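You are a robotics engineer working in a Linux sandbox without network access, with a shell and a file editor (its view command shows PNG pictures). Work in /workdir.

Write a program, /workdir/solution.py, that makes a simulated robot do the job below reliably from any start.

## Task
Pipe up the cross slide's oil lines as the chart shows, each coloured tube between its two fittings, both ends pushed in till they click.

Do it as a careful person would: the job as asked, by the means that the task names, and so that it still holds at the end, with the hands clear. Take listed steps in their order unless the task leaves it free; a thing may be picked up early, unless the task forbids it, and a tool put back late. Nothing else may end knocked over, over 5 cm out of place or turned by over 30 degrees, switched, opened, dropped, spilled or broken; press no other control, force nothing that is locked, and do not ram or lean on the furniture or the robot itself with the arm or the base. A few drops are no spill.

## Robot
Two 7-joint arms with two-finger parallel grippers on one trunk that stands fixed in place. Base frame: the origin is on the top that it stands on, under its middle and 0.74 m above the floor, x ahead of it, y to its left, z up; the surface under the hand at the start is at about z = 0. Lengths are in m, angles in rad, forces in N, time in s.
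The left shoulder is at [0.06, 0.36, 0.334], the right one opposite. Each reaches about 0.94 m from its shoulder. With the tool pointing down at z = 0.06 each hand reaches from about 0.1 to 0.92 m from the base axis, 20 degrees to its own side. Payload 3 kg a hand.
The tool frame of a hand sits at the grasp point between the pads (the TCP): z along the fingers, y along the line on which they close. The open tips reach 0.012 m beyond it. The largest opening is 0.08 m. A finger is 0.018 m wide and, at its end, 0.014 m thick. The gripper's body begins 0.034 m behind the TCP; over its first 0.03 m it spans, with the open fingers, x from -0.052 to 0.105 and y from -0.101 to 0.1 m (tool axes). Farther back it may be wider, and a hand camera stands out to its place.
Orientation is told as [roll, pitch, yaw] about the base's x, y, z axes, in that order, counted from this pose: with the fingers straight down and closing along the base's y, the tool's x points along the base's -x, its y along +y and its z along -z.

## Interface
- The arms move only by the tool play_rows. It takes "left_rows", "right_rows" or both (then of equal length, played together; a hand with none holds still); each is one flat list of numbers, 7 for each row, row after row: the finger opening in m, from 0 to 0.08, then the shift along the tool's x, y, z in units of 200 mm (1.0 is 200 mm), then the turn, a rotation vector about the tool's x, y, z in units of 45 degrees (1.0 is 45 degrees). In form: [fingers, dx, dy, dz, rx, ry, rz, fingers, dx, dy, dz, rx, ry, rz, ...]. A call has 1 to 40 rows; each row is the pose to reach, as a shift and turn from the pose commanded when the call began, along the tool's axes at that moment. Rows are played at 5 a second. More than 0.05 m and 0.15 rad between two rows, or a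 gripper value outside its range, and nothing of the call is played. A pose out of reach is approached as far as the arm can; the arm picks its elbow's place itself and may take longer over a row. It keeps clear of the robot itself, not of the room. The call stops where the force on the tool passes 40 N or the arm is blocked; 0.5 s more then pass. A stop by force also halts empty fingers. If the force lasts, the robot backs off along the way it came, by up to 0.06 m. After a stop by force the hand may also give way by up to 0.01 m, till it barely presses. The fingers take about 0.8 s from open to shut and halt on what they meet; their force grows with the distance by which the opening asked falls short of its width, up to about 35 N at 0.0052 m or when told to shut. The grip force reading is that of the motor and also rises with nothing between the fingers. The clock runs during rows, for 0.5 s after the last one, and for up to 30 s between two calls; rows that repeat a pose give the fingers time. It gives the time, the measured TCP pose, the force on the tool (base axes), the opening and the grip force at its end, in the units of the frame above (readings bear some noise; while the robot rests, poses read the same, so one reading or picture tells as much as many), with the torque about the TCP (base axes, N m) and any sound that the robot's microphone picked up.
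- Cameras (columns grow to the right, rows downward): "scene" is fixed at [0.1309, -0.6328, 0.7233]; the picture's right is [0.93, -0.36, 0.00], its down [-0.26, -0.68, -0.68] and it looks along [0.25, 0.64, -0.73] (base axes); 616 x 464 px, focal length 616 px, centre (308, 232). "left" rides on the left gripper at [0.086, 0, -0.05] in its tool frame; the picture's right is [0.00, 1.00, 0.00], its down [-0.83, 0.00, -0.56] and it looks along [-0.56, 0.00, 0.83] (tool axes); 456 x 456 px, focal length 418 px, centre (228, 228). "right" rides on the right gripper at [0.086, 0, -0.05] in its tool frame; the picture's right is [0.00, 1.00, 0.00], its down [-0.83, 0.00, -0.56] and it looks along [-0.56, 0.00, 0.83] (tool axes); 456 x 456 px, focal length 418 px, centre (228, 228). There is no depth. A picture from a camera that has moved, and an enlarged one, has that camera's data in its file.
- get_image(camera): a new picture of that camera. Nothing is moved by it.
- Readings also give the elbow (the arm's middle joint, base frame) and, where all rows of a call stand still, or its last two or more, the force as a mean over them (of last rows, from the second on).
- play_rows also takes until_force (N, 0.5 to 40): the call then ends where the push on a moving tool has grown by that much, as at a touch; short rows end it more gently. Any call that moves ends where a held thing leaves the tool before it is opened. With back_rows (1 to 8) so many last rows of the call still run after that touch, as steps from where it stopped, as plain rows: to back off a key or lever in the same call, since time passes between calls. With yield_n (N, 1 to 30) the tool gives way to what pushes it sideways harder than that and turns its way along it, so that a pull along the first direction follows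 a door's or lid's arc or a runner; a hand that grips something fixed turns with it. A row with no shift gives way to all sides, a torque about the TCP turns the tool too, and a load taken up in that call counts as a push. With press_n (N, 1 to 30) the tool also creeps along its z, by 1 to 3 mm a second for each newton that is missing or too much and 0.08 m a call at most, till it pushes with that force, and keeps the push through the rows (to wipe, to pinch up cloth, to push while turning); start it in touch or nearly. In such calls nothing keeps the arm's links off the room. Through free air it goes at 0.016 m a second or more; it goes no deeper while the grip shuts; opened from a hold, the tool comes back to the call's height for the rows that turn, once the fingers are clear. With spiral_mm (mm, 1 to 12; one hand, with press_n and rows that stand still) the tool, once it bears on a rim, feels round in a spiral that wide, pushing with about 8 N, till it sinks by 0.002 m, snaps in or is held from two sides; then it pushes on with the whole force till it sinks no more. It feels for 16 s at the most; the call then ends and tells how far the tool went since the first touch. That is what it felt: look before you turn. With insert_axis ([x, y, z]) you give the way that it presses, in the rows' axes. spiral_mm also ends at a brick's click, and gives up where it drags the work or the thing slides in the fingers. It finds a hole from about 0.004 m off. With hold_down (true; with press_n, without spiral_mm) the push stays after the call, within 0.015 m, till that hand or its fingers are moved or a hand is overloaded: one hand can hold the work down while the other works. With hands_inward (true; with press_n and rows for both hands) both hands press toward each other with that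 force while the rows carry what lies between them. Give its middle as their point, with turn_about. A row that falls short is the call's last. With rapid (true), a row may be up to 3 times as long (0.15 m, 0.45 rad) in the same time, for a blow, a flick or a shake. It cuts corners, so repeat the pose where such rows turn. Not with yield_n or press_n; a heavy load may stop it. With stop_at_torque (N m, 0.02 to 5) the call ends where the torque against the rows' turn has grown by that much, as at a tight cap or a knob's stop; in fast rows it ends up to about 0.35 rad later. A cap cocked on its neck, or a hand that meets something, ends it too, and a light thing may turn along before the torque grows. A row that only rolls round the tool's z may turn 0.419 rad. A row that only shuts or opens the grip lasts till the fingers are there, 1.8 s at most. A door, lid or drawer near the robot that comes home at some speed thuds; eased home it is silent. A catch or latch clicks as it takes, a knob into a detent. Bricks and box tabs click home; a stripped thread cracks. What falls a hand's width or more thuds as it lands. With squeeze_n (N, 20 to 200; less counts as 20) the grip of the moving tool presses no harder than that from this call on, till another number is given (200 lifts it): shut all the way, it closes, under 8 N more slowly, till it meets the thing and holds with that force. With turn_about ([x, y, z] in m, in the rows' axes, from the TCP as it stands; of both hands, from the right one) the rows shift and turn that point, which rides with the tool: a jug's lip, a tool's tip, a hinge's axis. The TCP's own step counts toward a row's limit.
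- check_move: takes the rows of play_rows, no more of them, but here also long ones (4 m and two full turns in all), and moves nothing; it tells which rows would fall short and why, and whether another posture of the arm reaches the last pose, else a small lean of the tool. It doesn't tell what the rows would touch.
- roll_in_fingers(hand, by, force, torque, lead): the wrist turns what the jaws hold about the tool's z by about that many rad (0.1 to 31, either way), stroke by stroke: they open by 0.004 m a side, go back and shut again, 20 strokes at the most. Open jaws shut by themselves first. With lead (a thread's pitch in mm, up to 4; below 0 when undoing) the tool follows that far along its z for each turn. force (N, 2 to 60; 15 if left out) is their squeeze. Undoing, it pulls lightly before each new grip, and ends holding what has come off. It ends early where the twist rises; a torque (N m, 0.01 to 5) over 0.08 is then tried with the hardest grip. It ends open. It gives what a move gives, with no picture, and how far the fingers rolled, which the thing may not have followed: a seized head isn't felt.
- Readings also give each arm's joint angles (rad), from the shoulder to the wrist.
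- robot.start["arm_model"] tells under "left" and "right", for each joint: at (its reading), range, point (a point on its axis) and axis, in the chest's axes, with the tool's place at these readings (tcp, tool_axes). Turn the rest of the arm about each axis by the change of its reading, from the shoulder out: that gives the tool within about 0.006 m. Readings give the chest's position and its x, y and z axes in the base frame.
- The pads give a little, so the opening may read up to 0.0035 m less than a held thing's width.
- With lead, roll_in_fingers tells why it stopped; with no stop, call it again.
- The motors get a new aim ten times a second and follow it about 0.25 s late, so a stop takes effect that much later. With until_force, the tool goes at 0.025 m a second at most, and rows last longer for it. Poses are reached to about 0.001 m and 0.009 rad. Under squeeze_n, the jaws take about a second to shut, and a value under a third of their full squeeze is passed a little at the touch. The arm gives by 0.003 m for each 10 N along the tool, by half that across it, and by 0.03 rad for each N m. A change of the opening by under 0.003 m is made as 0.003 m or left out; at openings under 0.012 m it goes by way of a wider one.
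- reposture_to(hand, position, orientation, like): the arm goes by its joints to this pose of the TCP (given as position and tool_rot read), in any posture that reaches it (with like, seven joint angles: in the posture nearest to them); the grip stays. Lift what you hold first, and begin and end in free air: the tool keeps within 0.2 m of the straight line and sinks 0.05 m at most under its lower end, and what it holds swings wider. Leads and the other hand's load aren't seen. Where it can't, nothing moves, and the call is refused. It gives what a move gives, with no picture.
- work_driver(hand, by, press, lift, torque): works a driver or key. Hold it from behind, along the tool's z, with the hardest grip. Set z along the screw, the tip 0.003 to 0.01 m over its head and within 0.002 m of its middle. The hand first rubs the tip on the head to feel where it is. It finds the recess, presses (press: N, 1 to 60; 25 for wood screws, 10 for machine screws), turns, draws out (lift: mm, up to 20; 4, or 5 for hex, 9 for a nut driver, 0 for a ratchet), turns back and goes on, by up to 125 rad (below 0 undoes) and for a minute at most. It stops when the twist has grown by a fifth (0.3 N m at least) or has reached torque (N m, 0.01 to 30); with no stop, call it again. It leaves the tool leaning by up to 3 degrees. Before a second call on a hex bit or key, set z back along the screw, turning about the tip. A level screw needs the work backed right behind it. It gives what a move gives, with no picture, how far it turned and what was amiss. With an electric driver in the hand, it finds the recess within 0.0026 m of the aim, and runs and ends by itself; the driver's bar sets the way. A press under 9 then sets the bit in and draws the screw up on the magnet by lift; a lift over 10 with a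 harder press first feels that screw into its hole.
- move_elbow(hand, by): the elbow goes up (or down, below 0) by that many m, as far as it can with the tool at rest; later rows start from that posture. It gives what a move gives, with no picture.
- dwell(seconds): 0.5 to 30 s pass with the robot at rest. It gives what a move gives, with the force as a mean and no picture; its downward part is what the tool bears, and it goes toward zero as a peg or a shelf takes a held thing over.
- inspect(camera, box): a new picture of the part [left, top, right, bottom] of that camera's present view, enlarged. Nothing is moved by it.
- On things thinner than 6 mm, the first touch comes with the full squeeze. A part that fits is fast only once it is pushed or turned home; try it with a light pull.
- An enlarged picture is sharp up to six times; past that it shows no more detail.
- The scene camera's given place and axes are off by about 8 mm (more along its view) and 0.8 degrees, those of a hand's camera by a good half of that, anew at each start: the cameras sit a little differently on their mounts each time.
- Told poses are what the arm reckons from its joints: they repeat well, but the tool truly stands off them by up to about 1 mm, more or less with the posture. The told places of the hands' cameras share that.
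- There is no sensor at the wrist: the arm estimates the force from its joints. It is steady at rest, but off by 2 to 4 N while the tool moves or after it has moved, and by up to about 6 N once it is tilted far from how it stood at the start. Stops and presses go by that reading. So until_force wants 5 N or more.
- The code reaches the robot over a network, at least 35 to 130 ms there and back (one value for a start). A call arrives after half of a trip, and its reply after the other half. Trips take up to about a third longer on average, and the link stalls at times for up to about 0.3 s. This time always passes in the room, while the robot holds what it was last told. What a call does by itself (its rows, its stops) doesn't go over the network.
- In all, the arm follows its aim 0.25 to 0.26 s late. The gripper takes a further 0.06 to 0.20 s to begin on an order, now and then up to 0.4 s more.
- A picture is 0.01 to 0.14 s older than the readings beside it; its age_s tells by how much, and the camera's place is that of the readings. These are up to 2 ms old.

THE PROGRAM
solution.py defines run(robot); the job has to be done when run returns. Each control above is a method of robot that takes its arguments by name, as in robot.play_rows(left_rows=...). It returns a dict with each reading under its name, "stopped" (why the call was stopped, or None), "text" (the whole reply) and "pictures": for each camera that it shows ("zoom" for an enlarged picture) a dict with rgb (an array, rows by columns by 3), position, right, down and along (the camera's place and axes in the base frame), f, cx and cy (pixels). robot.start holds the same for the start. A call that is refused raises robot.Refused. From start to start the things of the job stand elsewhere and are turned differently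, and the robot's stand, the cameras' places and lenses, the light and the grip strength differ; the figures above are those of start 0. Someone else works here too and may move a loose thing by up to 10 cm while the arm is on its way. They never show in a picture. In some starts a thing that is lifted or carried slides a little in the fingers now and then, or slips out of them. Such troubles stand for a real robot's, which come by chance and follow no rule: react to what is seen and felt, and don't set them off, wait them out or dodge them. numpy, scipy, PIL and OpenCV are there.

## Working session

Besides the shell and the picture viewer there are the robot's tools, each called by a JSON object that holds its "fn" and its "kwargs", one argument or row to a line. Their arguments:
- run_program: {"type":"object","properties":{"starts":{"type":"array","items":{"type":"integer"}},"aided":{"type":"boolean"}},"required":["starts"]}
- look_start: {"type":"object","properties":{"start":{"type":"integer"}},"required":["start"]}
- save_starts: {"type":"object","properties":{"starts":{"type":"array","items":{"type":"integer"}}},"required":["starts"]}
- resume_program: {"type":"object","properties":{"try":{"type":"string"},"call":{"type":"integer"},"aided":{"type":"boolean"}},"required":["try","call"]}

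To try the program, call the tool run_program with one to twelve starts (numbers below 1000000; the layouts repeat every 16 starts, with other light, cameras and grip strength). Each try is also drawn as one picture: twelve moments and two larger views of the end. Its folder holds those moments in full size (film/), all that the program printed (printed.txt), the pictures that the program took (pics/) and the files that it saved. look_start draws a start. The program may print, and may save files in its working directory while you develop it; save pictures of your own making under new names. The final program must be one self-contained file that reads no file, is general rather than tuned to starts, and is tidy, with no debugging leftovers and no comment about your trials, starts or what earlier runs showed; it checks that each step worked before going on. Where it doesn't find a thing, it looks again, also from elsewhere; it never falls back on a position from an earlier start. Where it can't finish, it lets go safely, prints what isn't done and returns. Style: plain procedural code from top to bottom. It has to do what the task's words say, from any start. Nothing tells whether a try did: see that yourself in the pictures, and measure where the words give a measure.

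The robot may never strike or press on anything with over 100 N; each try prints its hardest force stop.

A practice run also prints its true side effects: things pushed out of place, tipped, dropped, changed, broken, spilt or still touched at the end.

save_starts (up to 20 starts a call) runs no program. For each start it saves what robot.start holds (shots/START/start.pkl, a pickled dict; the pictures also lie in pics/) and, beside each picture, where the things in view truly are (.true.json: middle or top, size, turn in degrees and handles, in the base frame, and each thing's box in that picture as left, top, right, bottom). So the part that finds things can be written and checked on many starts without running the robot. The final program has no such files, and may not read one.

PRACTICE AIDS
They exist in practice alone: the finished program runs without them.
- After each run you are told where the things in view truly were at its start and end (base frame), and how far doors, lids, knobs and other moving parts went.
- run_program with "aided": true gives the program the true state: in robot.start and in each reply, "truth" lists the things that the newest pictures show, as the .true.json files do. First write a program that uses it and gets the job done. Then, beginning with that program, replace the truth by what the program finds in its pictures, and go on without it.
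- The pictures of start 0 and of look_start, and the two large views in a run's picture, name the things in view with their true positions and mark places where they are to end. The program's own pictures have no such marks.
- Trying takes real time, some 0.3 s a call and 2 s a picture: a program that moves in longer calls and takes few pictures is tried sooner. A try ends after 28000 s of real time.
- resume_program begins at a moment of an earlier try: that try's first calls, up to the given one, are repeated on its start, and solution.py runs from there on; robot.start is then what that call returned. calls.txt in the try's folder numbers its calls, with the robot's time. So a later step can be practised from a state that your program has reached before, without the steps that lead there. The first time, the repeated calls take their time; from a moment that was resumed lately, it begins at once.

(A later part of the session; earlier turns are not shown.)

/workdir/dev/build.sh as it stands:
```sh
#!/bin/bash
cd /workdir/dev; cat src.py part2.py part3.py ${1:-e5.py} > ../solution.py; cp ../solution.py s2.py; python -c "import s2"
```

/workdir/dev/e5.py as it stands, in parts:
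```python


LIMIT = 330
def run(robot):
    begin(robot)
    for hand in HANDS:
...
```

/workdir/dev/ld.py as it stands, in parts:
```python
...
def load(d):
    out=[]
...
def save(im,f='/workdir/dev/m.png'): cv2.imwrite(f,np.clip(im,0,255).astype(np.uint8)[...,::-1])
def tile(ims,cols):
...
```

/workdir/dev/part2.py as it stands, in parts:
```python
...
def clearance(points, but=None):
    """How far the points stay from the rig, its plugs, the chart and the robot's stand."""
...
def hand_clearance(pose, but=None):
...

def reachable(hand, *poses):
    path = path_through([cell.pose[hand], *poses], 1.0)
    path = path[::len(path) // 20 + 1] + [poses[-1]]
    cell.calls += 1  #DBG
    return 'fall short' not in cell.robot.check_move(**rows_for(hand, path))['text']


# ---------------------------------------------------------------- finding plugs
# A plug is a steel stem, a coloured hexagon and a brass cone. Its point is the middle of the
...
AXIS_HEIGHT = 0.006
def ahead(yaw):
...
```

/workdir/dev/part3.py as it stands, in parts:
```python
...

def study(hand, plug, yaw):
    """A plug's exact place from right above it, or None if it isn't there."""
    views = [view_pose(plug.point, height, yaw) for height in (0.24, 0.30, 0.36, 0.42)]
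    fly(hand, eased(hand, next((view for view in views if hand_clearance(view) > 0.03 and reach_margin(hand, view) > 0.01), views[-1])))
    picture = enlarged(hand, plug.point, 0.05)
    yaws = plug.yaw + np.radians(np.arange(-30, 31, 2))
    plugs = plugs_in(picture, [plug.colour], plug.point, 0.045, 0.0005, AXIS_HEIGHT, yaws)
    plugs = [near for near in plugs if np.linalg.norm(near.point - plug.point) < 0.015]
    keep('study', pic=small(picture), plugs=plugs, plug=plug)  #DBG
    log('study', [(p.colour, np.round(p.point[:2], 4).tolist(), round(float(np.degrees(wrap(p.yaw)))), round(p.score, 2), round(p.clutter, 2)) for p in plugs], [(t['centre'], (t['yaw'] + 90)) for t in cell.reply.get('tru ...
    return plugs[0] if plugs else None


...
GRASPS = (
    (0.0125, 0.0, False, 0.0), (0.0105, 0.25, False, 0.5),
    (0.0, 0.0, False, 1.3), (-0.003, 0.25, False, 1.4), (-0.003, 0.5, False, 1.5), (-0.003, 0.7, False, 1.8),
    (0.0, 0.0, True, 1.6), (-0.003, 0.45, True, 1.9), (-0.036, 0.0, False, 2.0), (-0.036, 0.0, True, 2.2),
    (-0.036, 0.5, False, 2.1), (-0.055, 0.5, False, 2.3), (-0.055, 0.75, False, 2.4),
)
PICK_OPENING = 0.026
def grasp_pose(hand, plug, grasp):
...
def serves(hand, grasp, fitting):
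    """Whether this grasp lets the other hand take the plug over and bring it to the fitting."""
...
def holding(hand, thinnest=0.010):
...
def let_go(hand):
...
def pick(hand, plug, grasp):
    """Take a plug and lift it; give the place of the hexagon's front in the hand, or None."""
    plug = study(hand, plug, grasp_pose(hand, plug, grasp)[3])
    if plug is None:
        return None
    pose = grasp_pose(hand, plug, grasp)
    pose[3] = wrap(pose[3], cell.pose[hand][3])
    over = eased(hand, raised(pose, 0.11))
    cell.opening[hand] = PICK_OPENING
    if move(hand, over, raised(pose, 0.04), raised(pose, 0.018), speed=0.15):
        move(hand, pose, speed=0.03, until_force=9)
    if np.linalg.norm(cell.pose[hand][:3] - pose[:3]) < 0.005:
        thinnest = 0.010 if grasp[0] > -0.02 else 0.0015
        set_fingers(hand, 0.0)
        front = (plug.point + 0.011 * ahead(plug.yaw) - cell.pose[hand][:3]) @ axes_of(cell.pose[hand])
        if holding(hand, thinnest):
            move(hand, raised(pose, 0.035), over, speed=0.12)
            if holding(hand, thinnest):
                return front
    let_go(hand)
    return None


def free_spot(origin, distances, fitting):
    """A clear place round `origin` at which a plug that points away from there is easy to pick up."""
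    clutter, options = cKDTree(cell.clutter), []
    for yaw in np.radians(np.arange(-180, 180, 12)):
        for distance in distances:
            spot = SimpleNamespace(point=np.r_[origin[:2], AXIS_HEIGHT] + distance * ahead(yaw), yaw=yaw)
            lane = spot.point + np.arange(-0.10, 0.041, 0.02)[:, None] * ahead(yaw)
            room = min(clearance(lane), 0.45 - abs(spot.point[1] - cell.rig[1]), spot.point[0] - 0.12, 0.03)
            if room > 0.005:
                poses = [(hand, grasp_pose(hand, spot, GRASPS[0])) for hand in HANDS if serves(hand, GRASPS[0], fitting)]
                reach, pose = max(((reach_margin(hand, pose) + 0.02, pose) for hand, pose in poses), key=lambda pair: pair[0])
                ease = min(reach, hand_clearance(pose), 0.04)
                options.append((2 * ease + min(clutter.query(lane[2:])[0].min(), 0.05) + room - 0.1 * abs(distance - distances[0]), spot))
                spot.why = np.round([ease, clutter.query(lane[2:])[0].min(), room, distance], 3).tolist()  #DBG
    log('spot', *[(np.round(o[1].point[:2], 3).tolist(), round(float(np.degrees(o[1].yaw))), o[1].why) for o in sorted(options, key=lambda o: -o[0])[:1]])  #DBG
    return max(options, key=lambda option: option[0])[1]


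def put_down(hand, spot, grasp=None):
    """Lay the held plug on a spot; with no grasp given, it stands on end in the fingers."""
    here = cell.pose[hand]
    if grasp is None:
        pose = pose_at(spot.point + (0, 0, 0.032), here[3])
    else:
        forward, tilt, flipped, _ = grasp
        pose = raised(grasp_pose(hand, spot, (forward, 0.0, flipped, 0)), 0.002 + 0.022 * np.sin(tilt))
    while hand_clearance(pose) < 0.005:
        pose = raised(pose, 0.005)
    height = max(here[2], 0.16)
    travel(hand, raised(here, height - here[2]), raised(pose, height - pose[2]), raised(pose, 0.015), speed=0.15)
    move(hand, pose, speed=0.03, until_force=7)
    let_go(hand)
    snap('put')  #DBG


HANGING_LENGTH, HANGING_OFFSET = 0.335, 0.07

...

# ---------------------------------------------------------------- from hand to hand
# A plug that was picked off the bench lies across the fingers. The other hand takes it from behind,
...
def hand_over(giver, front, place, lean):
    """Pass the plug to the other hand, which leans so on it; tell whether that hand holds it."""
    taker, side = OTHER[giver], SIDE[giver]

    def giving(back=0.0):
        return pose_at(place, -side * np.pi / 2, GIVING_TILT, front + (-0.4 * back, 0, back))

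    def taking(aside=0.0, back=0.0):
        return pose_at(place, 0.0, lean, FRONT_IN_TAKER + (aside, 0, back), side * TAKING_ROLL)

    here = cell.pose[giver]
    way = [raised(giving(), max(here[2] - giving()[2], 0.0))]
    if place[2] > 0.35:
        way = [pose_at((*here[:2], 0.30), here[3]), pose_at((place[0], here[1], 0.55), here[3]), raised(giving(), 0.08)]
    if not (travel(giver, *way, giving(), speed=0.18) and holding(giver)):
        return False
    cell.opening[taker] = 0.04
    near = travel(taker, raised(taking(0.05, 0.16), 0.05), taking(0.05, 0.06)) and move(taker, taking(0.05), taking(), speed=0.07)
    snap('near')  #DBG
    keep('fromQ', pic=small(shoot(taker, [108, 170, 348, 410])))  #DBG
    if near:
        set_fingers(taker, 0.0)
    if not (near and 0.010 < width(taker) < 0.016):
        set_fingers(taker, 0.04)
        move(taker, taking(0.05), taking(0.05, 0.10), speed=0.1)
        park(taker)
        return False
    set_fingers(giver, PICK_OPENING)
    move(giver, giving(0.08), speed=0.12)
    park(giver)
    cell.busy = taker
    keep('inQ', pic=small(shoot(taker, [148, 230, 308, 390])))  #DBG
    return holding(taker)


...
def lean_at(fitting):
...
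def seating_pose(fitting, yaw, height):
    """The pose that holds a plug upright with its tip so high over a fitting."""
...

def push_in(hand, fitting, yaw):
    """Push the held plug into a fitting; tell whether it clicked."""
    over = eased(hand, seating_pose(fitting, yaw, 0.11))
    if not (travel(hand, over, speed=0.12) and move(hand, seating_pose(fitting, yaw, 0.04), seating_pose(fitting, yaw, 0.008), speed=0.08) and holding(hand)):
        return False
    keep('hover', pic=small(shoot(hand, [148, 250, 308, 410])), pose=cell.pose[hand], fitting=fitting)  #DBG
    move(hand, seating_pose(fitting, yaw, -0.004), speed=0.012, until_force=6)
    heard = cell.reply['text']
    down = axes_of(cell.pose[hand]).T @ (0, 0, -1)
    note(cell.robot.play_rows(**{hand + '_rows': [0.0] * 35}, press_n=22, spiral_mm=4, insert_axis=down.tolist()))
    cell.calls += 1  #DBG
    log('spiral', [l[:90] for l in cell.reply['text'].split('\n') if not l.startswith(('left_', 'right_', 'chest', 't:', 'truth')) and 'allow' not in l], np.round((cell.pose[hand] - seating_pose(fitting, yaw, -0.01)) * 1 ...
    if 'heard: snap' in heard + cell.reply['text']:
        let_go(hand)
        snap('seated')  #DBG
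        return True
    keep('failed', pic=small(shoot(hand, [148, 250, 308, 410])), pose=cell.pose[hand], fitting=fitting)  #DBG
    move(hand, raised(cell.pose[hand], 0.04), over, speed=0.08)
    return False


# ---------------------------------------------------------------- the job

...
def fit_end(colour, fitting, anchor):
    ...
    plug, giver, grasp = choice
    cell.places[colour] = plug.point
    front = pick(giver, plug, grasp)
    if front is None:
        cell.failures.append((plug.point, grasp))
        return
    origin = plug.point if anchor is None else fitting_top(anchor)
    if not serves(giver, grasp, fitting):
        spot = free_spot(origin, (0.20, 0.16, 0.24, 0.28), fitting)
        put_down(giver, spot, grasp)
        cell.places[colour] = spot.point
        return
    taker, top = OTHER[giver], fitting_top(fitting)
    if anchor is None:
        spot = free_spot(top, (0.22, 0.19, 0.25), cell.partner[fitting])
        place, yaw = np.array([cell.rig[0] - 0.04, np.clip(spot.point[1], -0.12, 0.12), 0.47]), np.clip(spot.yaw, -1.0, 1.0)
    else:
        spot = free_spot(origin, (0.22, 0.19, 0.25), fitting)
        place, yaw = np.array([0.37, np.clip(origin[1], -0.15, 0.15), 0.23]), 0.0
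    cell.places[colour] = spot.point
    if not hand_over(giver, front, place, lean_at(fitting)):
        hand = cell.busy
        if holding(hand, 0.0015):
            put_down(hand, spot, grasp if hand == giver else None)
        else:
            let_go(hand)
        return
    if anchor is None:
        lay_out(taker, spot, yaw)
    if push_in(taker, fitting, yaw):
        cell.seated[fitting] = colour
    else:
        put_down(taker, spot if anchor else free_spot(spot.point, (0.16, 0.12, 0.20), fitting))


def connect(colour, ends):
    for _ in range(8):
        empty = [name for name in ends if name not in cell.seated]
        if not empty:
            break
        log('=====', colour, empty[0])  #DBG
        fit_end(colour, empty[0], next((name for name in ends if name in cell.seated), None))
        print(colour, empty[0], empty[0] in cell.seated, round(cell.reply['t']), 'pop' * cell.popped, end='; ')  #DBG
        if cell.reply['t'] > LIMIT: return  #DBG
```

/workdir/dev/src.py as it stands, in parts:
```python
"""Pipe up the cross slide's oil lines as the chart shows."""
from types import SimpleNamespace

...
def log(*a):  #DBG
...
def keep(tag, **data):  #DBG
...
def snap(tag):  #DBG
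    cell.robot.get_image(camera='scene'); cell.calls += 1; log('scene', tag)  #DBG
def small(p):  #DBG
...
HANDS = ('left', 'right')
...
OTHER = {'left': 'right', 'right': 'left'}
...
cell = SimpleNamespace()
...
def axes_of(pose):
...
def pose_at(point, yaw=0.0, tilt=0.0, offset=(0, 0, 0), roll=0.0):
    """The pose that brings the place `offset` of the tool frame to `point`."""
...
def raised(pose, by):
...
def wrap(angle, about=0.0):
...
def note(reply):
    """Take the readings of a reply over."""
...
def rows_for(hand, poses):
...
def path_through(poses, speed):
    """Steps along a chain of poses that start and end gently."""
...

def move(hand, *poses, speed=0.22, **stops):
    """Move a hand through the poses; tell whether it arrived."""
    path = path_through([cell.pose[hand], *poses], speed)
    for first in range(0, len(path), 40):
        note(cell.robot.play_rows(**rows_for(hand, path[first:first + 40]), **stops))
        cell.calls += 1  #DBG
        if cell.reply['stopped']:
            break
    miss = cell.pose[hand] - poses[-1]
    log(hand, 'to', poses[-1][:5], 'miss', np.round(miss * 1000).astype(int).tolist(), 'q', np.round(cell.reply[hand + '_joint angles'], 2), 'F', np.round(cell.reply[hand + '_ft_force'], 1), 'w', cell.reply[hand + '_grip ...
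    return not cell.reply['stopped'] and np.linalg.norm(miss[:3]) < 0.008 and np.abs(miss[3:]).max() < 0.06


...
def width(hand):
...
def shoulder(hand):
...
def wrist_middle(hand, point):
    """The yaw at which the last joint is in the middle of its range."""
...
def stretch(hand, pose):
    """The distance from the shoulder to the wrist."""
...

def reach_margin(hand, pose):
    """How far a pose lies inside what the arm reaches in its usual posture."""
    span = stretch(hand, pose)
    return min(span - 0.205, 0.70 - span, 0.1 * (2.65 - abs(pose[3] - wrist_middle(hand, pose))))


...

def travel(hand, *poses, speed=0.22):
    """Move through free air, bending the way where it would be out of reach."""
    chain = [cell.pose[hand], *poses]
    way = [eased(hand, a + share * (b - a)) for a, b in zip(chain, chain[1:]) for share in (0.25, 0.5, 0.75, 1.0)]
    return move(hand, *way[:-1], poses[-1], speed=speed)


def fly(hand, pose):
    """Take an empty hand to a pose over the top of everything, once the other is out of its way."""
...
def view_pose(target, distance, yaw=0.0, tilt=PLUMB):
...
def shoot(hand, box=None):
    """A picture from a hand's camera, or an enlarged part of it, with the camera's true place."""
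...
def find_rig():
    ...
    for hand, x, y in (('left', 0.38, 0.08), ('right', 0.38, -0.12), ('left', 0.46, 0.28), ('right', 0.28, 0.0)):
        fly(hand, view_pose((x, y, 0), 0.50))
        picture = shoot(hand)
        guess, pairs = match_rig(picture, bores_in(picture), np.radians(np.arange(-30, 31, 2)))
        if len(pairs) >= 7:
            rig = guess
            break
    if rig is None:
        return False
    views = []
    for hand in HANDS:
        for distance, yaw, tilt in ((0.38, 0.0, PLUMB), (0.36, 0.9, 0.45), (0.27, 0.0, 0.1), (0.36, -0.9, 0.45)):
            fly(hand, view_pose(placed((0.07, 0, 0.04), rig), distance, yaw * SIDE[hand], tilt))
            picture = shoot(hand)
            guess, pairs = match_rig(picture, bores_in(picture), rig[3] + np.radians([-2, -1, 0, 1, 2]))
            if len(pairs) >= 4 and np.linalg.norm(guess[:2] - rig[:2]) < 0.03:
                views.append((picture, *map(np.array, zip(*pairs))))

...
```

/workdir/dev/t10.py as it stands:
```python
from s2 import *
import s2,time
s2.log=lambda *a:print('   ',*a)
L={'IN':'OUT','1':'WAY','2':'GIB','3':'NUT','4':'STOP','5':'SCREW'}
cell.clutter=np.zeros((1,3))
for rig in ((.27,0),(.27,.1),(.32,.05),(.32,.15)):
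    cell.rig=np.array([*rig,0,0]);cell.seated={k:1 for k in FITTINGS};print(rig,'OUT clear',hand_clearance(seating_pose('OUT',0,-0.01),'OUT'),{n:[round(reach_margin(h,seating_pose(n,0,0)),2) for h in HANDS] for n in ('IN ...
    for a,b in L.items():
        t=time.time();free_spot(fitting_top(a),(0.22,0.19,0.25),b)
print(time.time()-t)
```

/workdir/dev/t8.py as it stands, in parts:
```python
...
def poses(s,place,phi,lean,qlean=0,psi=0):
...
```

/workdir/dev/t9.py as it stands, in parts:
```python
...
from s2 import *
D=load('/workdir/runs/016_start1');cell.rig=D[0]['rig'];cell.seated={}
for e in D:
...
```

```bash
cd /workdir; cat > dev/lg.sh <<'E'
#!/bin/bash
# compact log view: drops uneventful moves unless a third argument is given
python3 - "$@" <<'P'
import sys,re
w=int(sys.argv[2]) if len(sys.argv)>2 else 200
for l in open(sys.argv[1]+'/log.txt'):
    m=re.search(r' miss (\[[^\]]*\])',l)
    if m and len(sys.argv)<4:
        e=eval(m.group(1));F=eval(re.search(r' F (\[[^\]]*\])',l).group(1))
        if max(map(abs,e[:3]))<6 and max(map(abs,e[3:]))<50 and 'heard' not in l and 'stopped' not in l and max(map(abs,F))<8: continue
    if ' scene ' in l and len(sys.argv)<4: continue
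    l=re.sub(r'(\.[0-9]{3})[0-9]+',r'\1',l.strip()).replace(', ',',').replace('0.','.').replace('np.float64','').replace('the force on the tool changed by as much as until_force','UF')
    print(l[:w])
P
E
bash dev/lg.sh runs/018_start1 170 | tail -n +7; echo; for s in 2 4 8; do bash dev/lg.sh runs/018_start$s 230 | tail -n 9; echo; done
```

```text
[32 72] look [('black',[.2,-.139],36,.71,.09),('black',[.225,-.181],36,.63,.26)]
[32 72] grasp left (.012,.0,False,.0) [.189,-.145,.013,.628,.0] room .066 reach -.008
[34 74] study [('black',[.2,-.137],30,.84,.06)] []
[37 81] left fingers .0 .012 28.3 [.0,-1.0,-.8]
[38 83] spot ([.386,-.259],108,[.04,.05,.03,.22])
[44 99] right fingers .0 .011 27.6 [2.3,.0,4.4]
[45 101] left fingers .026 .026 .0 [.5,.4,2.2]
[48 109] left repostured [-.16,-.13,-.27,2.06,-.27,1.75,-.39] [.399,.579,.379,.002,.594,.004] None
[57 124] right to [.318,-.049,.062,1.0,.0] miss [1,0,4,-1,0,0] q [.19,.26,.57,2.67,-.52,.28,.26] F [.0,-2.4,.3] w .011 stopped in row 7 (right hand): the force on the too
[58 127] spiral ['the right tool went since the first touch: [.000,.000,-.007]','heard: snap','stopped in row 5 (right hand): it sank and bears again,or is held from two 
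[59 129] right fingers .026 .026 .1 [-.7,-.5,1.3]
[61 131] ===== black SCREW
[63 134] look [('black',[.418,-.218],96,.57,.18)]
[63 134] grasp right (.012,.0,False,.0) [.418,-.230,.013,1.675,.0] room .028 reach .108
[65 139] study [('black',[.418,-.219],102,.68,.09)] [([.319,-.051,.044],-33.0)]
[68 145] right fingers .0 .011 28.0 [-2.0,.0,3.5]
[69 147] spot ([.386,-.259],108,[.04,.05,.03,.22])
[75 158] left fingers .0 .012 27.3 [1.5,-.6,6.0]
[76 159] right fingers .026 .026 .0 [.0,-1.7,-1.0]
[79 168] right repostured [-.27,-.12,-.16,2.06,-.26,1.76,-.4] [.399,-.579,.380,-.001,.6,-.001] None
[85 178] spiral ['the left tool went since the first touch: [.000,.000,-.007]','heard: snap','stopped in row 5 (left hand): it sank and bears again,or is held from two si
[86 180] left fingers .026 .025 .0 [.9,-1.2,.0]
[88 182] ===== yellow 1
[90 185] look [('yellow',[.347,.256],48,.63,.08),('yellow',[.304,.29],48,.55,.12)]
[90 185] grasp left (.012,.0,False,.0) [.338,.246,.013,.837,.0] room .009 reach .034
[92 189] study [('yellow',[.346,.257],48,.78,.12)] [([.306,.29,.006],44.0),([.347,.256,.006],47.0)]
[95 195] left fingers .0 .012 28.1 [.0,-.9,-.8]
[96 197] spot ([.209,-.08],60,[.04,.095,.03,.22])
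[102 213] right fingers .0 .011 27.8 [.4,-.9,1.2]
[103 214] left fingers .026 .025 .1 [.0,-.1,2.6]
[115 239] spiral ['the right tool went since the first touch: [.000,.000,-.006]','heard: snap','stopped in row 5 (right hand): it sank and bears again,or is held from two
[116 240] right fingers .026 .026 .1 [-3.2,-.7,2.9]
[118 242] ===== yellow WAY
[120 246] look [('yellow',[.266,-.031],24,.43,.23)]
[120 246] grasp left (.012,.0,False,.0) [.255,-.036,.013,.418,.0] room .008 reach .033
[123 255] study [('yellow',[.262,-.032],26,.62,.28)] [([.263,-.033,.01],253.0),([.319,.11,.044],-33.0)]
[126 261] left fingers .0 .012 28.1 [-.1,-1.1,-.2]
[127 263] spot ([.209,-.08],60,[.04,.061,.03,.22])
[133 278] right fingers .0 .012 28.1 [-2.2,-2.6,8.1]
[134 279] left fingers .026 .026 .1 [1.0,-1.2,1.7]
[135 281] left to [.370,.197,.264,-1.570,-.820] miss [-1,-20,-9,1,-7,6] q [1.77,-.66,-1.59,2.44,-2.86,-.57,1.47] F [.8,-1.0,3.1] w .026  ['left hand out of reach,approach
[136 282] left to [.4,.58,.38,.0,.598] miss [-32,-405,-118,-1562,-1428,13] q [1.74,-.66,-1.56,2.45,-2.84,-.57,1.47] F [2.3,-.5,2.2] w .079  ['left hand out of reach,appro
[137 287] left repostured [-.17,-.12,-.26,2.06,-.27,1.76,-.39] [.400,.580,.379,.002,.599,.0] None
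[143 298] spiral ['the right tool went since the first touch: [-.000,-.000,-.008]','heard: snap','stopped in row 5 (right hand): it sank and bears again,or is held from t
[144 299] right fingers .026 .025 .1 [-.7,-1.6,2.3]
[146 301] ===== red IN
[148 304] look [('red',[.229,-.233],-36,.64,.06),('red',[.199,-.273],-36,.63,.07)]
[148 304] grasp left (.012,.0,False,.0) [.219,-.226,.013,-.628,.0] room .026 reach .118
[151 314] study [('red',[.229,-.233],-38,.8,.12)] [([.229,-.233,.006],-37.0),([.199,-.272,.006],-37.0)]
[154 320] left fingers .0 .012 28.2 [.5,-.3,-1.0]
[155 322] spot ([.194,-.066],60,[.036,.076,.03,.25])
[156 324] left to [.278,-.059,.473,-1.570,-.820] miss [-58,-166,-188,908,820,0] q [.83,.25,.5,1.91,-.14,1.02,.74] F [-.3,-.4,-.9] w .012  ['left hand out of reach,approac
[159 332] left fingers .026 .026 .0 [-1.7,-.9,-1.2]

[66 150] right to [.231,.254,.033,.942,.25] miss [-1,0,76,3,1,2] q [.77,.78,.62,1.63,-.38,1.11,.56] F [.0,.2,.3] w .026  ["right hand out of reach,approached as far as the arm can: row 10 (row 10: the arm would meet the robot's bo
[67 151] right fingers .026 .026 .1 [-.2,.2,.2]
[68 153] ===== yellow 1
[71 161] look [('yellow',[.199,.307],12,.58,.13),('yellow',[.236,.262],48,.51,.14)]
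[71 161] grasp left (-.003,.7,False,1.8) [.201,.307,.016,.209,.7] room .019 reach .025
[73 164] study [('yellow',[.200,.308],10,.78,.09)] [([.201,.309,.006],189.0),([.238,.263,.007],234.0)]
[76 170] left fingers .0 .012 29.9 [-.6,.8,2.9]
[77 172] spot ([.149,.155],72,[.031,.111,.029,.16])
[79 183] left to [.150,.157,.044,-5.026,.0] miss [35,-78,33,6282,-3,4] q [2.49,-.05,-1.44,2.99,-.31,.17,-3.66] F [1.7,1.3,.5] w .012  ['left hand out of reach,approached as far as the arm can: row 6 (row 6: joint 7 at its end (1 i

[61 129] ===== black SCREW
[63 132] look [('black',[.361,-.259],120,.44,.44)]
[63 132] grasp left (.012,.0,False,.0) [.367,-.269,.013,-4.188,.0] room .016 reach .036
[65 143] left to [.339,-.221,.156,-4.188,.598] miss [-1,0,0,6282,1,4] q [1.03,.46,-.04,2.11,-1.09,-.06,-2.09] F [-.8,.4,2.2] w .080
[66 143] study [('black',[.362,-.258],120,.52,.37)] [([.269,-.1,.044],-58.0),([.36,-.259,.012],136.0)]
[69 149] left fingers .0 .011 39.5 [.1,-.7,4.3]
[70 151] spot ([.159,.09],-60,[.021,.055,.03,.22])
[71 155] left to [.370,-.090,.235,-1.570,-.820] miss [-1,-117,-76,2433,537,-6] q [.17,1.36,1.5,1.63,-1.51,1.74,-3.64] F [.8,.1,-.5] w .011  ['left hand out of reach,approached as far as the arm can: row 12 (row 12: joint 7 at its 
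[72 156] left to [.152,.101,.030,-1.047,.0] miss [215,-309,129,1901,-281,-5] q [.17,1.43,1.56,1.64,-1.57,1.79,-3.64] F [.2,-.7,-.2] w .011  ['left hand out of reach,approached as far as the arm can: row 1 (row 1: joint 7 at its en

[59 129] left fingers .026 .026 .1 [-1.0,.1,.5]
[61 131] ===== black SCREW
[64 138] look [('black',[.332,-.203],156,.54,.42)]
[64 138] grasp left (.012,.0,False,.0) [.343,-.207,.013,-3.560,.0] room .007 reach .098
[66 149] left to [.292,-.185,.156,-3.560,.598] miss [-6,0,1,6276,2,2] q [.53,.4,.69,2.2,-1.44,.62,-1.2] F [-.1,-1.0,2.1] w .079
[67 149] study [('black',[.329,-.202],156,.69,.34)] [([.319,-.05,.044],147.0)]
[70 155] left fingers .0 .012 33.2 [1.2,2.0,5.5]
[71 157] spot ([.387,-.259],108,[.04,.033,.03,.22])
[72 162] left to [.369,-.041,.235,-1.570,-.820] miss [-16,-90,-62,2333,441,8] q [-.02,1.41,1.62,1.93,-1.58,1.9,-3.64] F [.0,1.0,1.9] w .012  ['left hand out of reach,approached as far as the arm can: row 18 (row 18: joint 7 at its
```

```bash
cd /workdir; python dev/mont.py -c 3 -s 0.8 $(ls runs/018_start1/pics/*_scene.png | tail -n +2 | head -12)
```

```text
(no output)
```

View /workdir/dev/m.png

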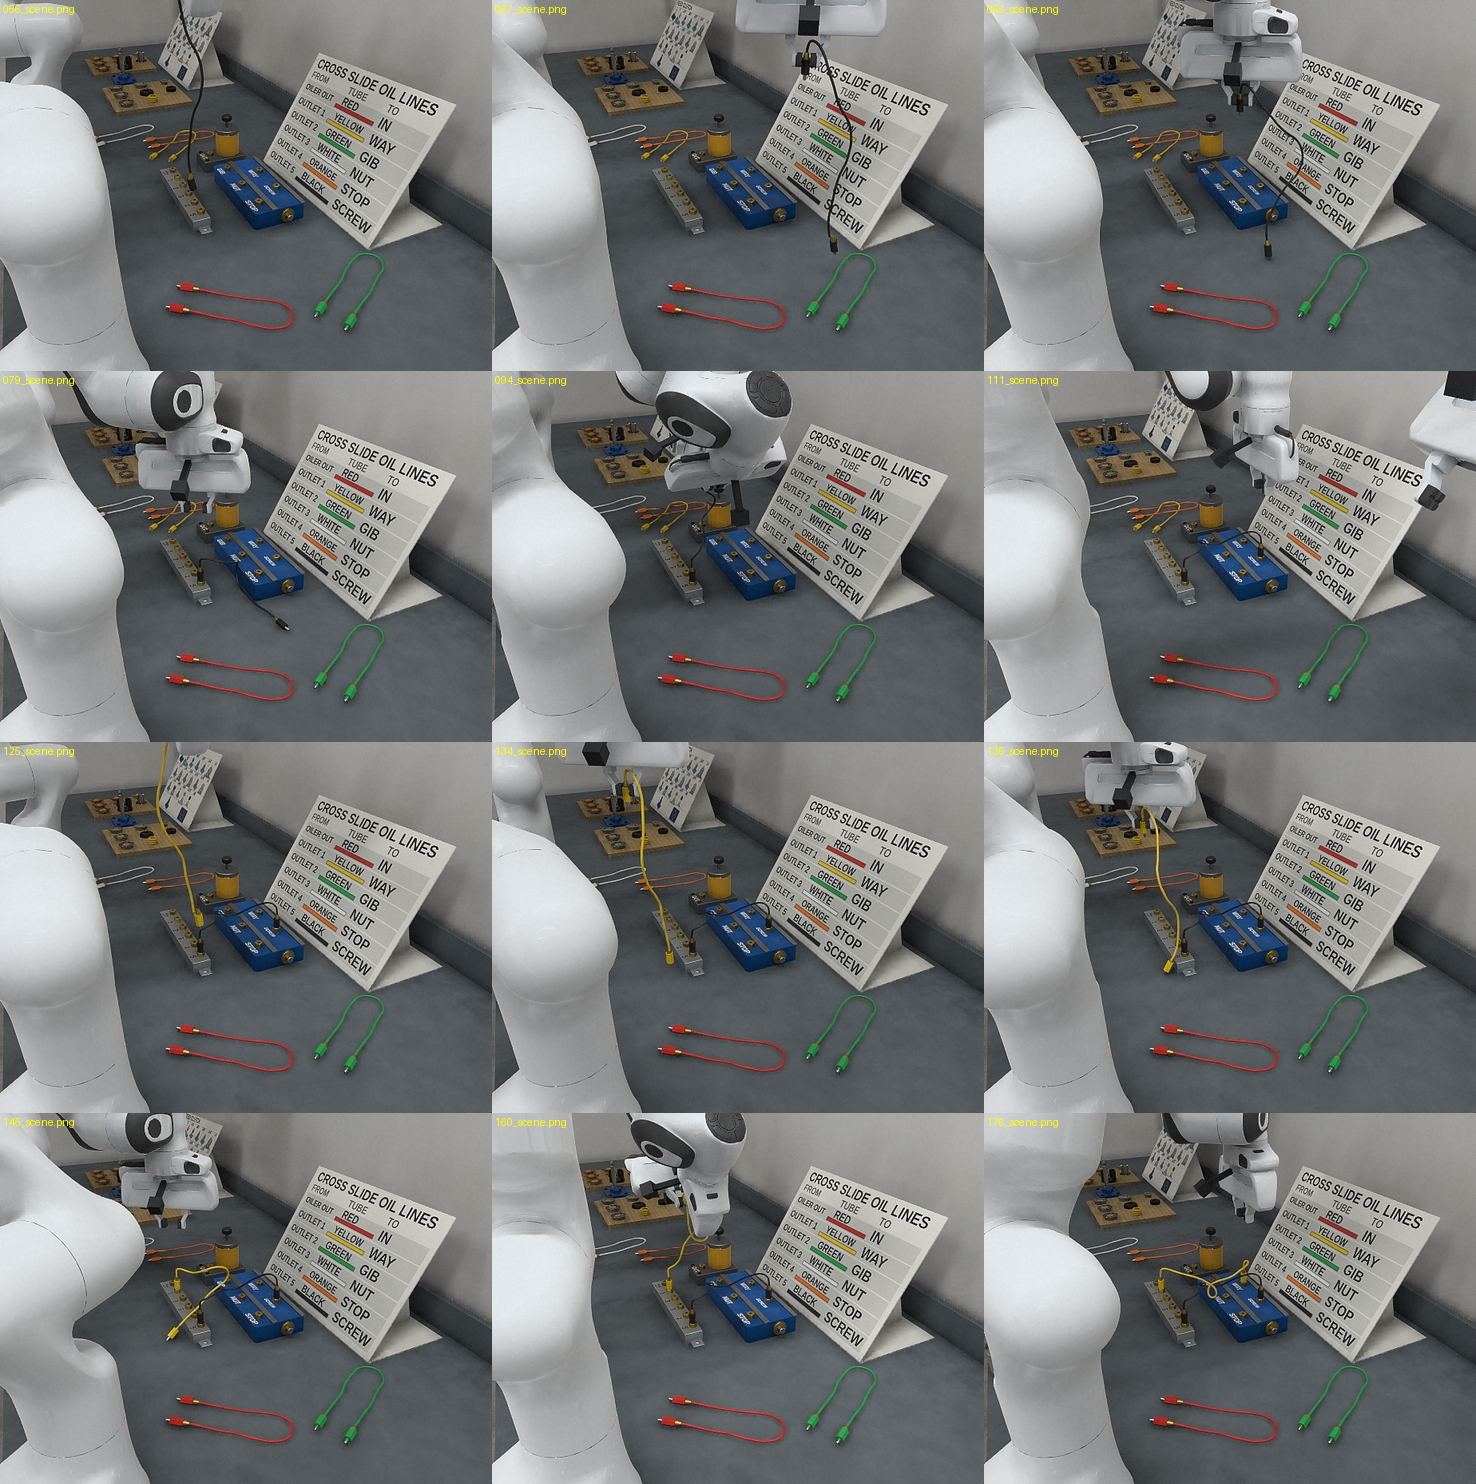

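```bash
cd /workdir; grep -h "out of reach" runs/018_start*/log.txt | sed -E 's/.*(left|right) to (\[[^]]*\]).*approached as far as the arm can/\1 \2/' | cut -c1-330 | head -12; cat > dev/v.py <<'E'
import sys
from ld import *
run=sys.argv[1];tags=sys.argv[2].split(',');cols=int(sys.argv[3]);size=int(sys.argv[4]) if len(sys.argv)>4 else 300
ims=[]
for r in run.split(','):
  for e in load('/workdir/runs/'+r):
    if e['tag'] in tags:
        im=cv2.resize(e['pic']['rgb'][::-1,::-1],(size,size),interpolation=cv2.INTER_AREA).copy();cv2.putText(im,f"{r[9:]} {e['tag']} {e['call']} {e.get('fitting','')}",(2,12),0,.42,(0,255,255));ims.append(im)
if len(sys.argv)>5: ims=eval('ims['+sys.argv[5]+']')
save(tile(ims,cols))
E
cd dev; python v.py 018_start1,018_start4,018_start8 fromQ,inQ,hover 6 260
```

```text
left [0.3701, 0.197, 0.2647, -1.5708, -0.8203]: row 5 (row 5: joint 5, 6 at its end (1 is at the shoulder); short by 0.016 m and 0.0 rad)']
left [0.4, 0.58, 0.38, 0.0, 0.5985]: row 1 (row 1: joint 5, 6 at its end (1 is at the shoulder); short by 0.009 m and 0.0 rad)']
left [0.2781, -0.0594, 0.4739, -1.5708, -0.8203]: row 6 (row 6: the arm would meet the other arm; short by 0.015 m and 0.0 rad)']
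right [0.2301, 0.2524, 0.0314, 0.9425, 0.0]: row 10 (row 10: the arm would meet the robot's body; short by 0.023 m and 0.0 rad)"]
right [0.4, -0.58, 0.38, 0.0, 0.5985]: row 1 (row 1: the arm would meet the other arm; short by 0.004 m and 0.0 rad)']
right [0.2307, 0.2527, 0.0314, 0.9425, 0.0]: row 10 (row 10: the arm would meet the robot's body; short by 0.024 m and 0.0 rad)"]
right [0.4, -0.58, 0.38, 0.0, 0.5985]: row 2 (row 2: the arm would meet the other arm; short by 0.021 m and 0.0 rad)']
right [0.203, 0.3085, 0.0343, 0.1396, 0.5]: row 6 (row 6: the arm would meet the robot's body; short by 0.021 m and 0.0 rad)"]
right [0.4, -0.58, 0.38, 0.0, 0.5985]: row 2 (row 2: the arm would meet the other arm; short by 0.031 m and 0.0 rad)']
right [0.2313, 0.254, 0.0333, 0.9425, 0.25]: row 10 (row 10: the arm would meet the robot's body; short by 0.021 m and 0.0 rad)"]
left [0.1502, 0.1579, 0.0446, -5.0265, 0.0]: row 6 (row 6: joint 7 at its end (1 is at the shoulder); short by 0.005 m and 0.0 rad)']
left [0.3701, -0.0909, 0.2353, -1.5708, -0.8203]: row 12 (row 12: joint 7 at its end (1 is at the shoulder); short by 0.009 m and 0.157 rad)']
```

View /workdir/dev/m.png

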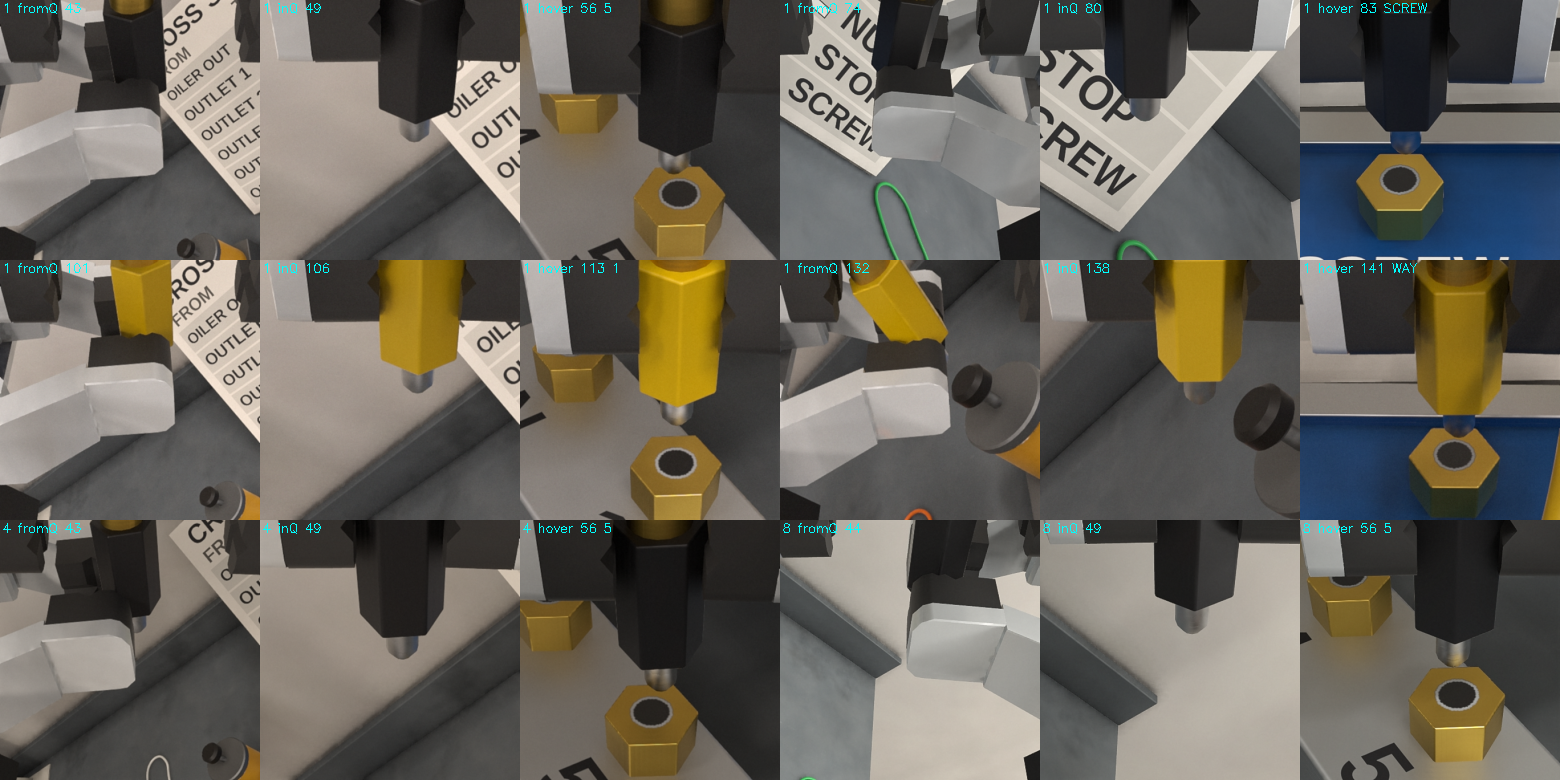

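```bash
cd /workdir/dev; grep -n "park\|0.58, 0.38" /dev/null; grep -B1 repostured ../runs/018_start*/log.txt | grep -o "q \[[^]]*\]" | head -8; cat > ed.py <<'E'
def sub(f,*pairs):
    s=open(f).read()
    for a,b in zip(pairs[::2],pairs[1::2]):
        if isinstance(a,tuple):
            i=s.index(a[0]);j=s.index(a[1],i+1) if a[1] else len(s);s=s[:i]+b+s[j:]
        else:
            assert s.count(a)==1,(s.count(a),a);s=s.replace(a,b)
    open(f,'w').write(s)
E
python - <<'E'
from ed import sub
sub('src.py',
"""    cell.robot.get_image(camera='scene'); cell.calls += 1; log('scene', tag)  #DBG""",
"""    r = cell.robot.get_image(camera='scene'); cell.calls += 1; log('scene', tag, [t['centre'] for t in r.get('truth', []) if t['name'] == cell.colour + ' tube end'], cell.pose[cell.busy or 'left'][:4])  #DBG""",
("def move(","    miss = cell"),'''def distance_to(hand, pose):
    """How far a hand is from a pose; a turn counts as the way of a point 0.1 m out."""
    gap = cell.pose[hand] - pose
    return np.linalg.norm(np.r_[gap[:3], 0.1 * wrap(gap[3:])])


def move(hand, *poses, speed=0.22, **stops):
    """Move a hand through the poses; tell whether it arrived."""
    path = path_through([cell.pose[hand], *poses], speed)
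    for first in range(0, len(path), 40):
        part = path[first:first + 40]
        note(cell.robot.play_rows(**rows_for(hand, part), **stops))
        cell.calls += 1  #DBG
        cell.pose[hand][3] = wrap(cell.pose[hand][3], min(part, key=lambda pose: distance_to(hand, pose))[3])
        if cell.reply['stopped'] or distance_to(hand, part[-1]) > 0.01:
            break
''',
"    miss = cell.pose[hand] - poses[-1]\n","    miss = cell.pose[hand] - poses[-1]  #DBG\n",
"and np.linalg.norm(miss[:3]) < 0.008 and np.abs(miss[3:]).max() < 0.06","and distance_to(hand, poses[-1]) < 0.01",
("def reach_margin(","def travel("),'''def from_other_arm(hand, pose):
    """The level way from the other arm's shoulder to the wrist."""
    return (pose[:3] - 0.21 * axes_of(pose)[:, 2] - shoulder(OTHER[hand]))[:2]


def reach_margin(hand, pose):
    """How far a pose lies inside what the arm reaches in its usual posture."""
    span, twist = stretch(hand, pose), abs(pose[3] - wrist_middle(hand, pose))
    return min(span - 0.205, 0.70 - span, 0.1 * (2.65 - twist), np.linalg.norm(from_other_arm(hand, pose)) - 0.25)


def eased(hand, pose):
    """The pose, shifted on its level as far as is needed to reach it with ease."""
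    pose = pose.copy()
    for _ in range(60):
        span, away = stretch(hand, pose), from_other_arm(hand, pose)
        if not 0.225 < span < 0.68:
            away = (pose - np.resize(shoulder(hand), 6))[:2] * np.sign(0.45 - span)
        elif np.linalg.norm(away) > 0.27:
            break
        pose[:2] += 0.004 * away / np.linalg.norm(away)
    return pose


'''.replace("(pose - np.resize(shoulder(hand), 6))[:2]","(pose[:2] - shoulder(hand)[:2])"))
sub('part2.py',("def reachable(","# ---------------------------------------------------------------- finding"),"")
sub('part3.py',
("def study(","    picture = enlarged"),'''def study(hand, plug):
    """A plug's exact place from right above it, or None if it isn't there."""
    views = [view_pose(plug.point, height) for height in (0.24, 0.30, 0.36)]
    cell.opening[hand] = 0.08
    fly(hand, eased(hand, next((view for view in views if hand_clearance(view) > 0.03), views[-1])))
''',
"""    plug = study(hand, plug, grasp_pose(hand, plug, grasp)[3])
""","""    plug = study(hand, plug)
""",
("    pose[3] = wrap(pose[3], cell.pose[hand][3])","        move(hand, pose, speed=0.03, until_force=9)"),'''    over = eased(hand, raised(pose, 0.11))
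    turned = eased(hand, raised(pose, max(cell.pose[hand][2] - pose[2], 0.11) + 0.07 * (hand_clearance(raised(pose, 0.05)) < 0.06)))
    cell.opening[hand] = PICK_OPENING
    if travel(hand, turned, over, raised(pose, 0.04), raised(pose, 0.018), speed=0.15):
'''.replace("travel(hand, turned","move(hand, turned"),
("def free_spot(","def put_down("),'''def laying_pose(hand, spot, grasp):
    """The upright pose that lays a plug, taken with this grasp, on a spot."""
    forward, tilt, flipped, _ = grasp
    return raised(grasp_pose(hand, spot, (forward, 0.0, flipped, 0)), 0.002 + 0.022 * np.sin(tilt))


def free_spot(origin, distances, fitting, carrier=None, grasp=None):
    """A clear place round `origin` at which a plug that points away from there is easy to pick up.

    If a carrier is to put the plug there with some grasp, the place must suit that hand too.
    """
    clutter, options = cKDTree(cell.clutter), []
    givers = [hand for hand in HANDS if serves(hand, GRASPS[0], fitting)] or HANDS
    for way, distance, turn in product(np.radians(np.arange(-180, 180, 12)), distances, (0.0, -0.6, 0.6) if grasp else (0.0,)):
        spot = SimpleNamespace(point=np.r_[origin[:2], AXIS_HEIGHT] + distance * ahead(way), yaw=way + turn)
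        lane = spot.point + np.arange(-0.10, 0.041, 0.02)[:, None] * ahead(spot.yaw)
        room = min(clearance(lane), 0.45 - abs(spot.point[1] - cell.rig[1]), spot.point[0] - 0.12, 0.03)
        reach, giver = max((reach_margin(hand, grasp_pose(hand, spot, GRASPS[0])), hand) for hand in givers)
        ease = min(reach + 0.02, 0.04, 0.04 + 5 * reach_margin(carrier, laying_pose(carrier, spot, grasp)) if grasp else 1)
        merit = min(clutter.query(lane[2:])[0].min(), 0.05) + room + 5 * min(room, 0) - 0.1 * abs(distance - distances[0]) - 0.015 * abs(turn)
        spot.why = np.round([ease, clutter.query(lane[2:])[0].min(), room, distance, turn], 3).tolist()  #DBG
        options.append((merit, ease, grasp_pose(giver, spot, GRASPS[0]), spot))
    options = sorted(options, key=lambda option: -option[0] - 2 * option[1])[:40]
    spot = max(options, key=lambda option: option[0] + 2 * min(option[1], hand_clearance(option[2])))[3]
    log('spot', spot.point[:2], round(float(np.degrees(spot.yaw))), spot.why)  #DBG
    return spot


''',
"""    if grasp is None:
        pose = pose_at(spot.point + (0, 0, 0.032), here[3])
    else:
        forward, tilt, flipped, _ = grasp
        pose = raised(grasp_pose(hand, spot, (forward, 0.0, flipped, 0)), 0.002 + 0.022 * np.sin(tilt))
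""","""    pose = laying_pose(hand, spot, grasp) if grasp else pose_at(spot.point + (0, 0, 0.032), here[3])
""",
"""    travel(hand, raised(here, height - here[2]), raised(pose, height - pose[2]), raised(pose, 0.015), speed=0.15)
    move(hand, pose, speed=0.03, until_force=7)
""","""    if travel(hand, raised(here, height - here[2]), raised(pose, height - pose[2]), raised(pose, 0.015), speed=0.15):
        move(hand, pose, speed=0.03, until_force=7)
""",
("HANGING_LENGTH, HANG","# ---------------------------------------------------------------- from hand"),'''HANGING_LENGTH, HANGING_OFFSET = 0.30, 0.035


def lay_out(hand, spot, top, yaw):
    """With the tube hanging from an upright plug, trail its other end onto a spot, and go over a fitting."""
    line, way = ahead(spot.yaw), np.linalg.norm(spot.point[:2] - top[:2])
    start = spot.point + 0.07 * line - HANGING_OFFSET * ahead(yaw) + (0, 0, HANGING_LENGTH)
    end = np.r_[top[:2], np.sqrt(max((HANGING_LENGTH + 0.02) ** 2 - way ** 2, 0.16 ** 2))]
    travel(hand, pose_at((*start[:2], cell.pose[hand][2] - 0.05), yaw), pose_at(start + (0, 0, 0.03), yaw), speed=0.15)
    snap('hang')  #DBG
    travel(hand, pose_at(start, yaw), pose_at(start - 0.07 * line - (0, 0, 0.04), yaw), eased(hand, pose_at(end, yaw)), speed=0.1)
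    snap('laid')  #DBG


''',
("    here = cell.pose[giver]\n    way","        return False\n    cell.opening[taker] = 0.04"),'''    here, level = cell.pose[giver], place[2] + 0.03
    lifted = pose_at((*here[:2], max(level - 0.06, here[2])), here[3])
    if not (travel(giver, lifted, pose_at((*place[:2], level), giving()[3]), giving(), speed=0.2) and holding(giver)):
''',
("def push_in(","# ---------------------------------------------------------------- the job"),'''def press(hand, fitting, yaw):
    """From just over a fitting, push the held plug in; tell whether it clicked."""
    move(hand, seating_pose(fitting, yaw, -0.004), speed=0.012, until_force=6)
    heard = cell.reply['text']
    touch = (cell.pose[hand] - seating_pose(fitting, yaw, 0))[2]  #DBG
    down = axes_of(cell.pose[hand]).T @ (0, 0, -1)
    note(cell.robot.play_rows(**{hand + '_rows': [0.0] * 35}, press_n=22, spiral_mm=4, insert_axis=down.tolist()))
    cell.calls += 1  #DBG
    log('PRESS', fitting, round(touch * 1000, 1), [l.replace('tool went since the first touch', '')[:60] for l in cell.reply['text'].split('\\n') if not l.startswith(('left_', 'right_', 'chest', 't:', 'truth')) and 'allow' not in l and 'it sank and' not in l], np.round((cell.pose[hand] - seating_pose(fitting, yaw, -0.01))[:3] * 1000, 1), width(hand))  #DBG
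    return 'heard: snap' in heard + cell.reply['text']


def sweep(hand, fitting, yaw, radius):
    """Circle outward with the plug's tip, to shove aside a tube that lies across the fitting."""
    middle = seating_pose(fitting, yaw, 0.002)
    circle = []
    for angle in np.arange(0, 4 * np.pi, np.pi / 6):
        pose = middle + np.r_[radius * min(angle / (2 * np.pi), 1) * ahead(angle), 0, 0, 0]
        while hand_clearance(pose, fitting) < 0.002 and np.linalg.norm(pose - middle) > 0.002:
            pose = middle + 0.8 * (pose - middle)
        circle.append(pose)
    move(hand, middle, *circle, raised(middle, 0.004), speed=0.05)


def push_in(hand, fitting, yaw):
    """Bring the held plug to a fitting and seat it; tell whether it clicked."""
    over = eased(hand, seating_pose(fitting, yaw, 0.10))
    if not (travel(hand, over, speed=0.15) and move(hand, seating_pose(fitting, yaw, 0.04), seating_pose(fitting, yaw, 0.007), speed=0.08)):
        return False
    for radius in (0.0, 0.018, 0.028):
        if radius:
            sweep(hand, fitting, yaw, radius)
        if not holding(hand):
            break
        keep('hover', pic=small(shoot(hand, [128, 240, 328, 440])), pose=cell.pose[hand], fitting=fitting)  #DBG
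        if press(hand, fitting, yaw):
            let_go(hand)
            snap('seated')  #DBG
            return True
        keep('failed', pic=small(shoot(hand, [128, 240, 328, 440])), pose=cell.pose[hand], fitting=fitting)  #DBG
        move(hand, raised(cell.pose[hand], seating_pose(fitting, yaw, 0.006)[2] - cell.pose[hand][2]), speed=0.04)
    move(hand, raised(cell.pose[hand], 0.03), over, speed=0.1)
    return False


''',
"    keep('inQ', pic=small(shoot(taker, [148, 230, 308, 390])))  #DBG\n","",
"    snap('near')  #DBG\n","",
"spot = free_spot(origin, (0.20, 0.16, 0.24, 0.28), fitting)","spot = free_spot(origin, (0.22, 0.18, 0.26), fitting, giver, grasp)",
("        spot = free_spot(top, (0.22","        cell.seated[fitting] = colour"),'''        spot = free_spot(top, (0.25, 0.22, 0.28), cell.partner[fitting])
        place, yaw = np.array([cell.rig[0] - 0.03, np.clip(spot.point[1], -0.06, 0.06), 0.48]), np.clip(wrap(spot.yaw), -1.0, 1.0)
        cell.places[colour] = spot.point
    else:
        place, yaw = np.array([0.37, np.clip(origin[1], -0.05, 0.10), 0.21]), 0.0
    if not hand_over(giver, front, place, lean_at(fitting)):
        hand = cell.busy
        grasp = grasp if hand == giver else None
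        spot = free_spot(origin if anchor else place, (0.22, 0.18, 0.26), fitting, hand, grasp)
        if holding(hand, 0.0015):
            put_down(hand, spot, grasp)
            cell.places[colour] = spot.point
        else:
            let_go(hand)
        return
    if anchor is None:
        lay_out(taker, spot, top, yaw)
    if push_in(taker, fitting, yaw):
''',
"""        put_down(taker, spot if anchor else free_spot(spot.point, (0.16, 0.12, 0.20), fitting))
""","""        spot = free_spot(origin if anchor else spot.point, (0.22, 0.18, 0.26), fitting)
        put_down(taker, spot)
        cell.places[colour] = spot.point
""",
"        log('=====', colour, empty[0])  #DBG\n","        cell.colour = colour; log('=====', colour, empty[0])  #DBG\n")
sub('src.py',"from types import","from itertools import product\nfrom types import")
E
sed -i 's/LIMIT = 330/LIMIT = 1300/' e5.py; ./build.sh; python t10.py | grep -v OUT | head -7
```

```text
q [0.66, -0.24, -1.02, 2.05, -0.37, 1.81, -0.26]
q [-1.06, -0.15, 0.58, 2.07, -0.2, 1.73, -0.48]
q [1.74, -0.66, -1.56, 2.45, -2.84, -0.57, 1.47]
q [0.87, 0.36, 0.47, 1.82, -0.19, 1.01, 0.48]
q [0.75, 0.38, 0.61, 1.79, -0.25, 1.04, 0.51]
q [0.86, 0.74, 0.53, 1.4, 0.11, 1.29, 1.12]
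q [0.43, -0.17, -0.82, 2.05, -0.32, 1.78, -0.33]
    spot [0.33798374 0.30923243] -108 [0.04, 0.407, 0.03, 0.22, 0.0]
    spot [0.33798374 0.26923243] -108 [0.04, 0.384, 0.03, 0.22, 0.0]
    spot [0.34725425 0.25776413] -108 [0.04, 0.385, 0.03, 0.25, 0.0]
    spot [ 0.34725425 -0.25776413] 108 [0.04, 0.385, 0.03, 0.25, 0.0]
    spot [ 0.34725425 -0.29776413] 108 [0.04, 0.407, 0.03, 0.25, 0.0]
    spot [ 0.33798374 -0.30923243] 108 [0.04, 0.407, 0.03, 0.22, 0.0]
    spot [0.33798374 0.40923243] -108 [0.04, 0.476, 0.03, 0.22, 0.0]
```

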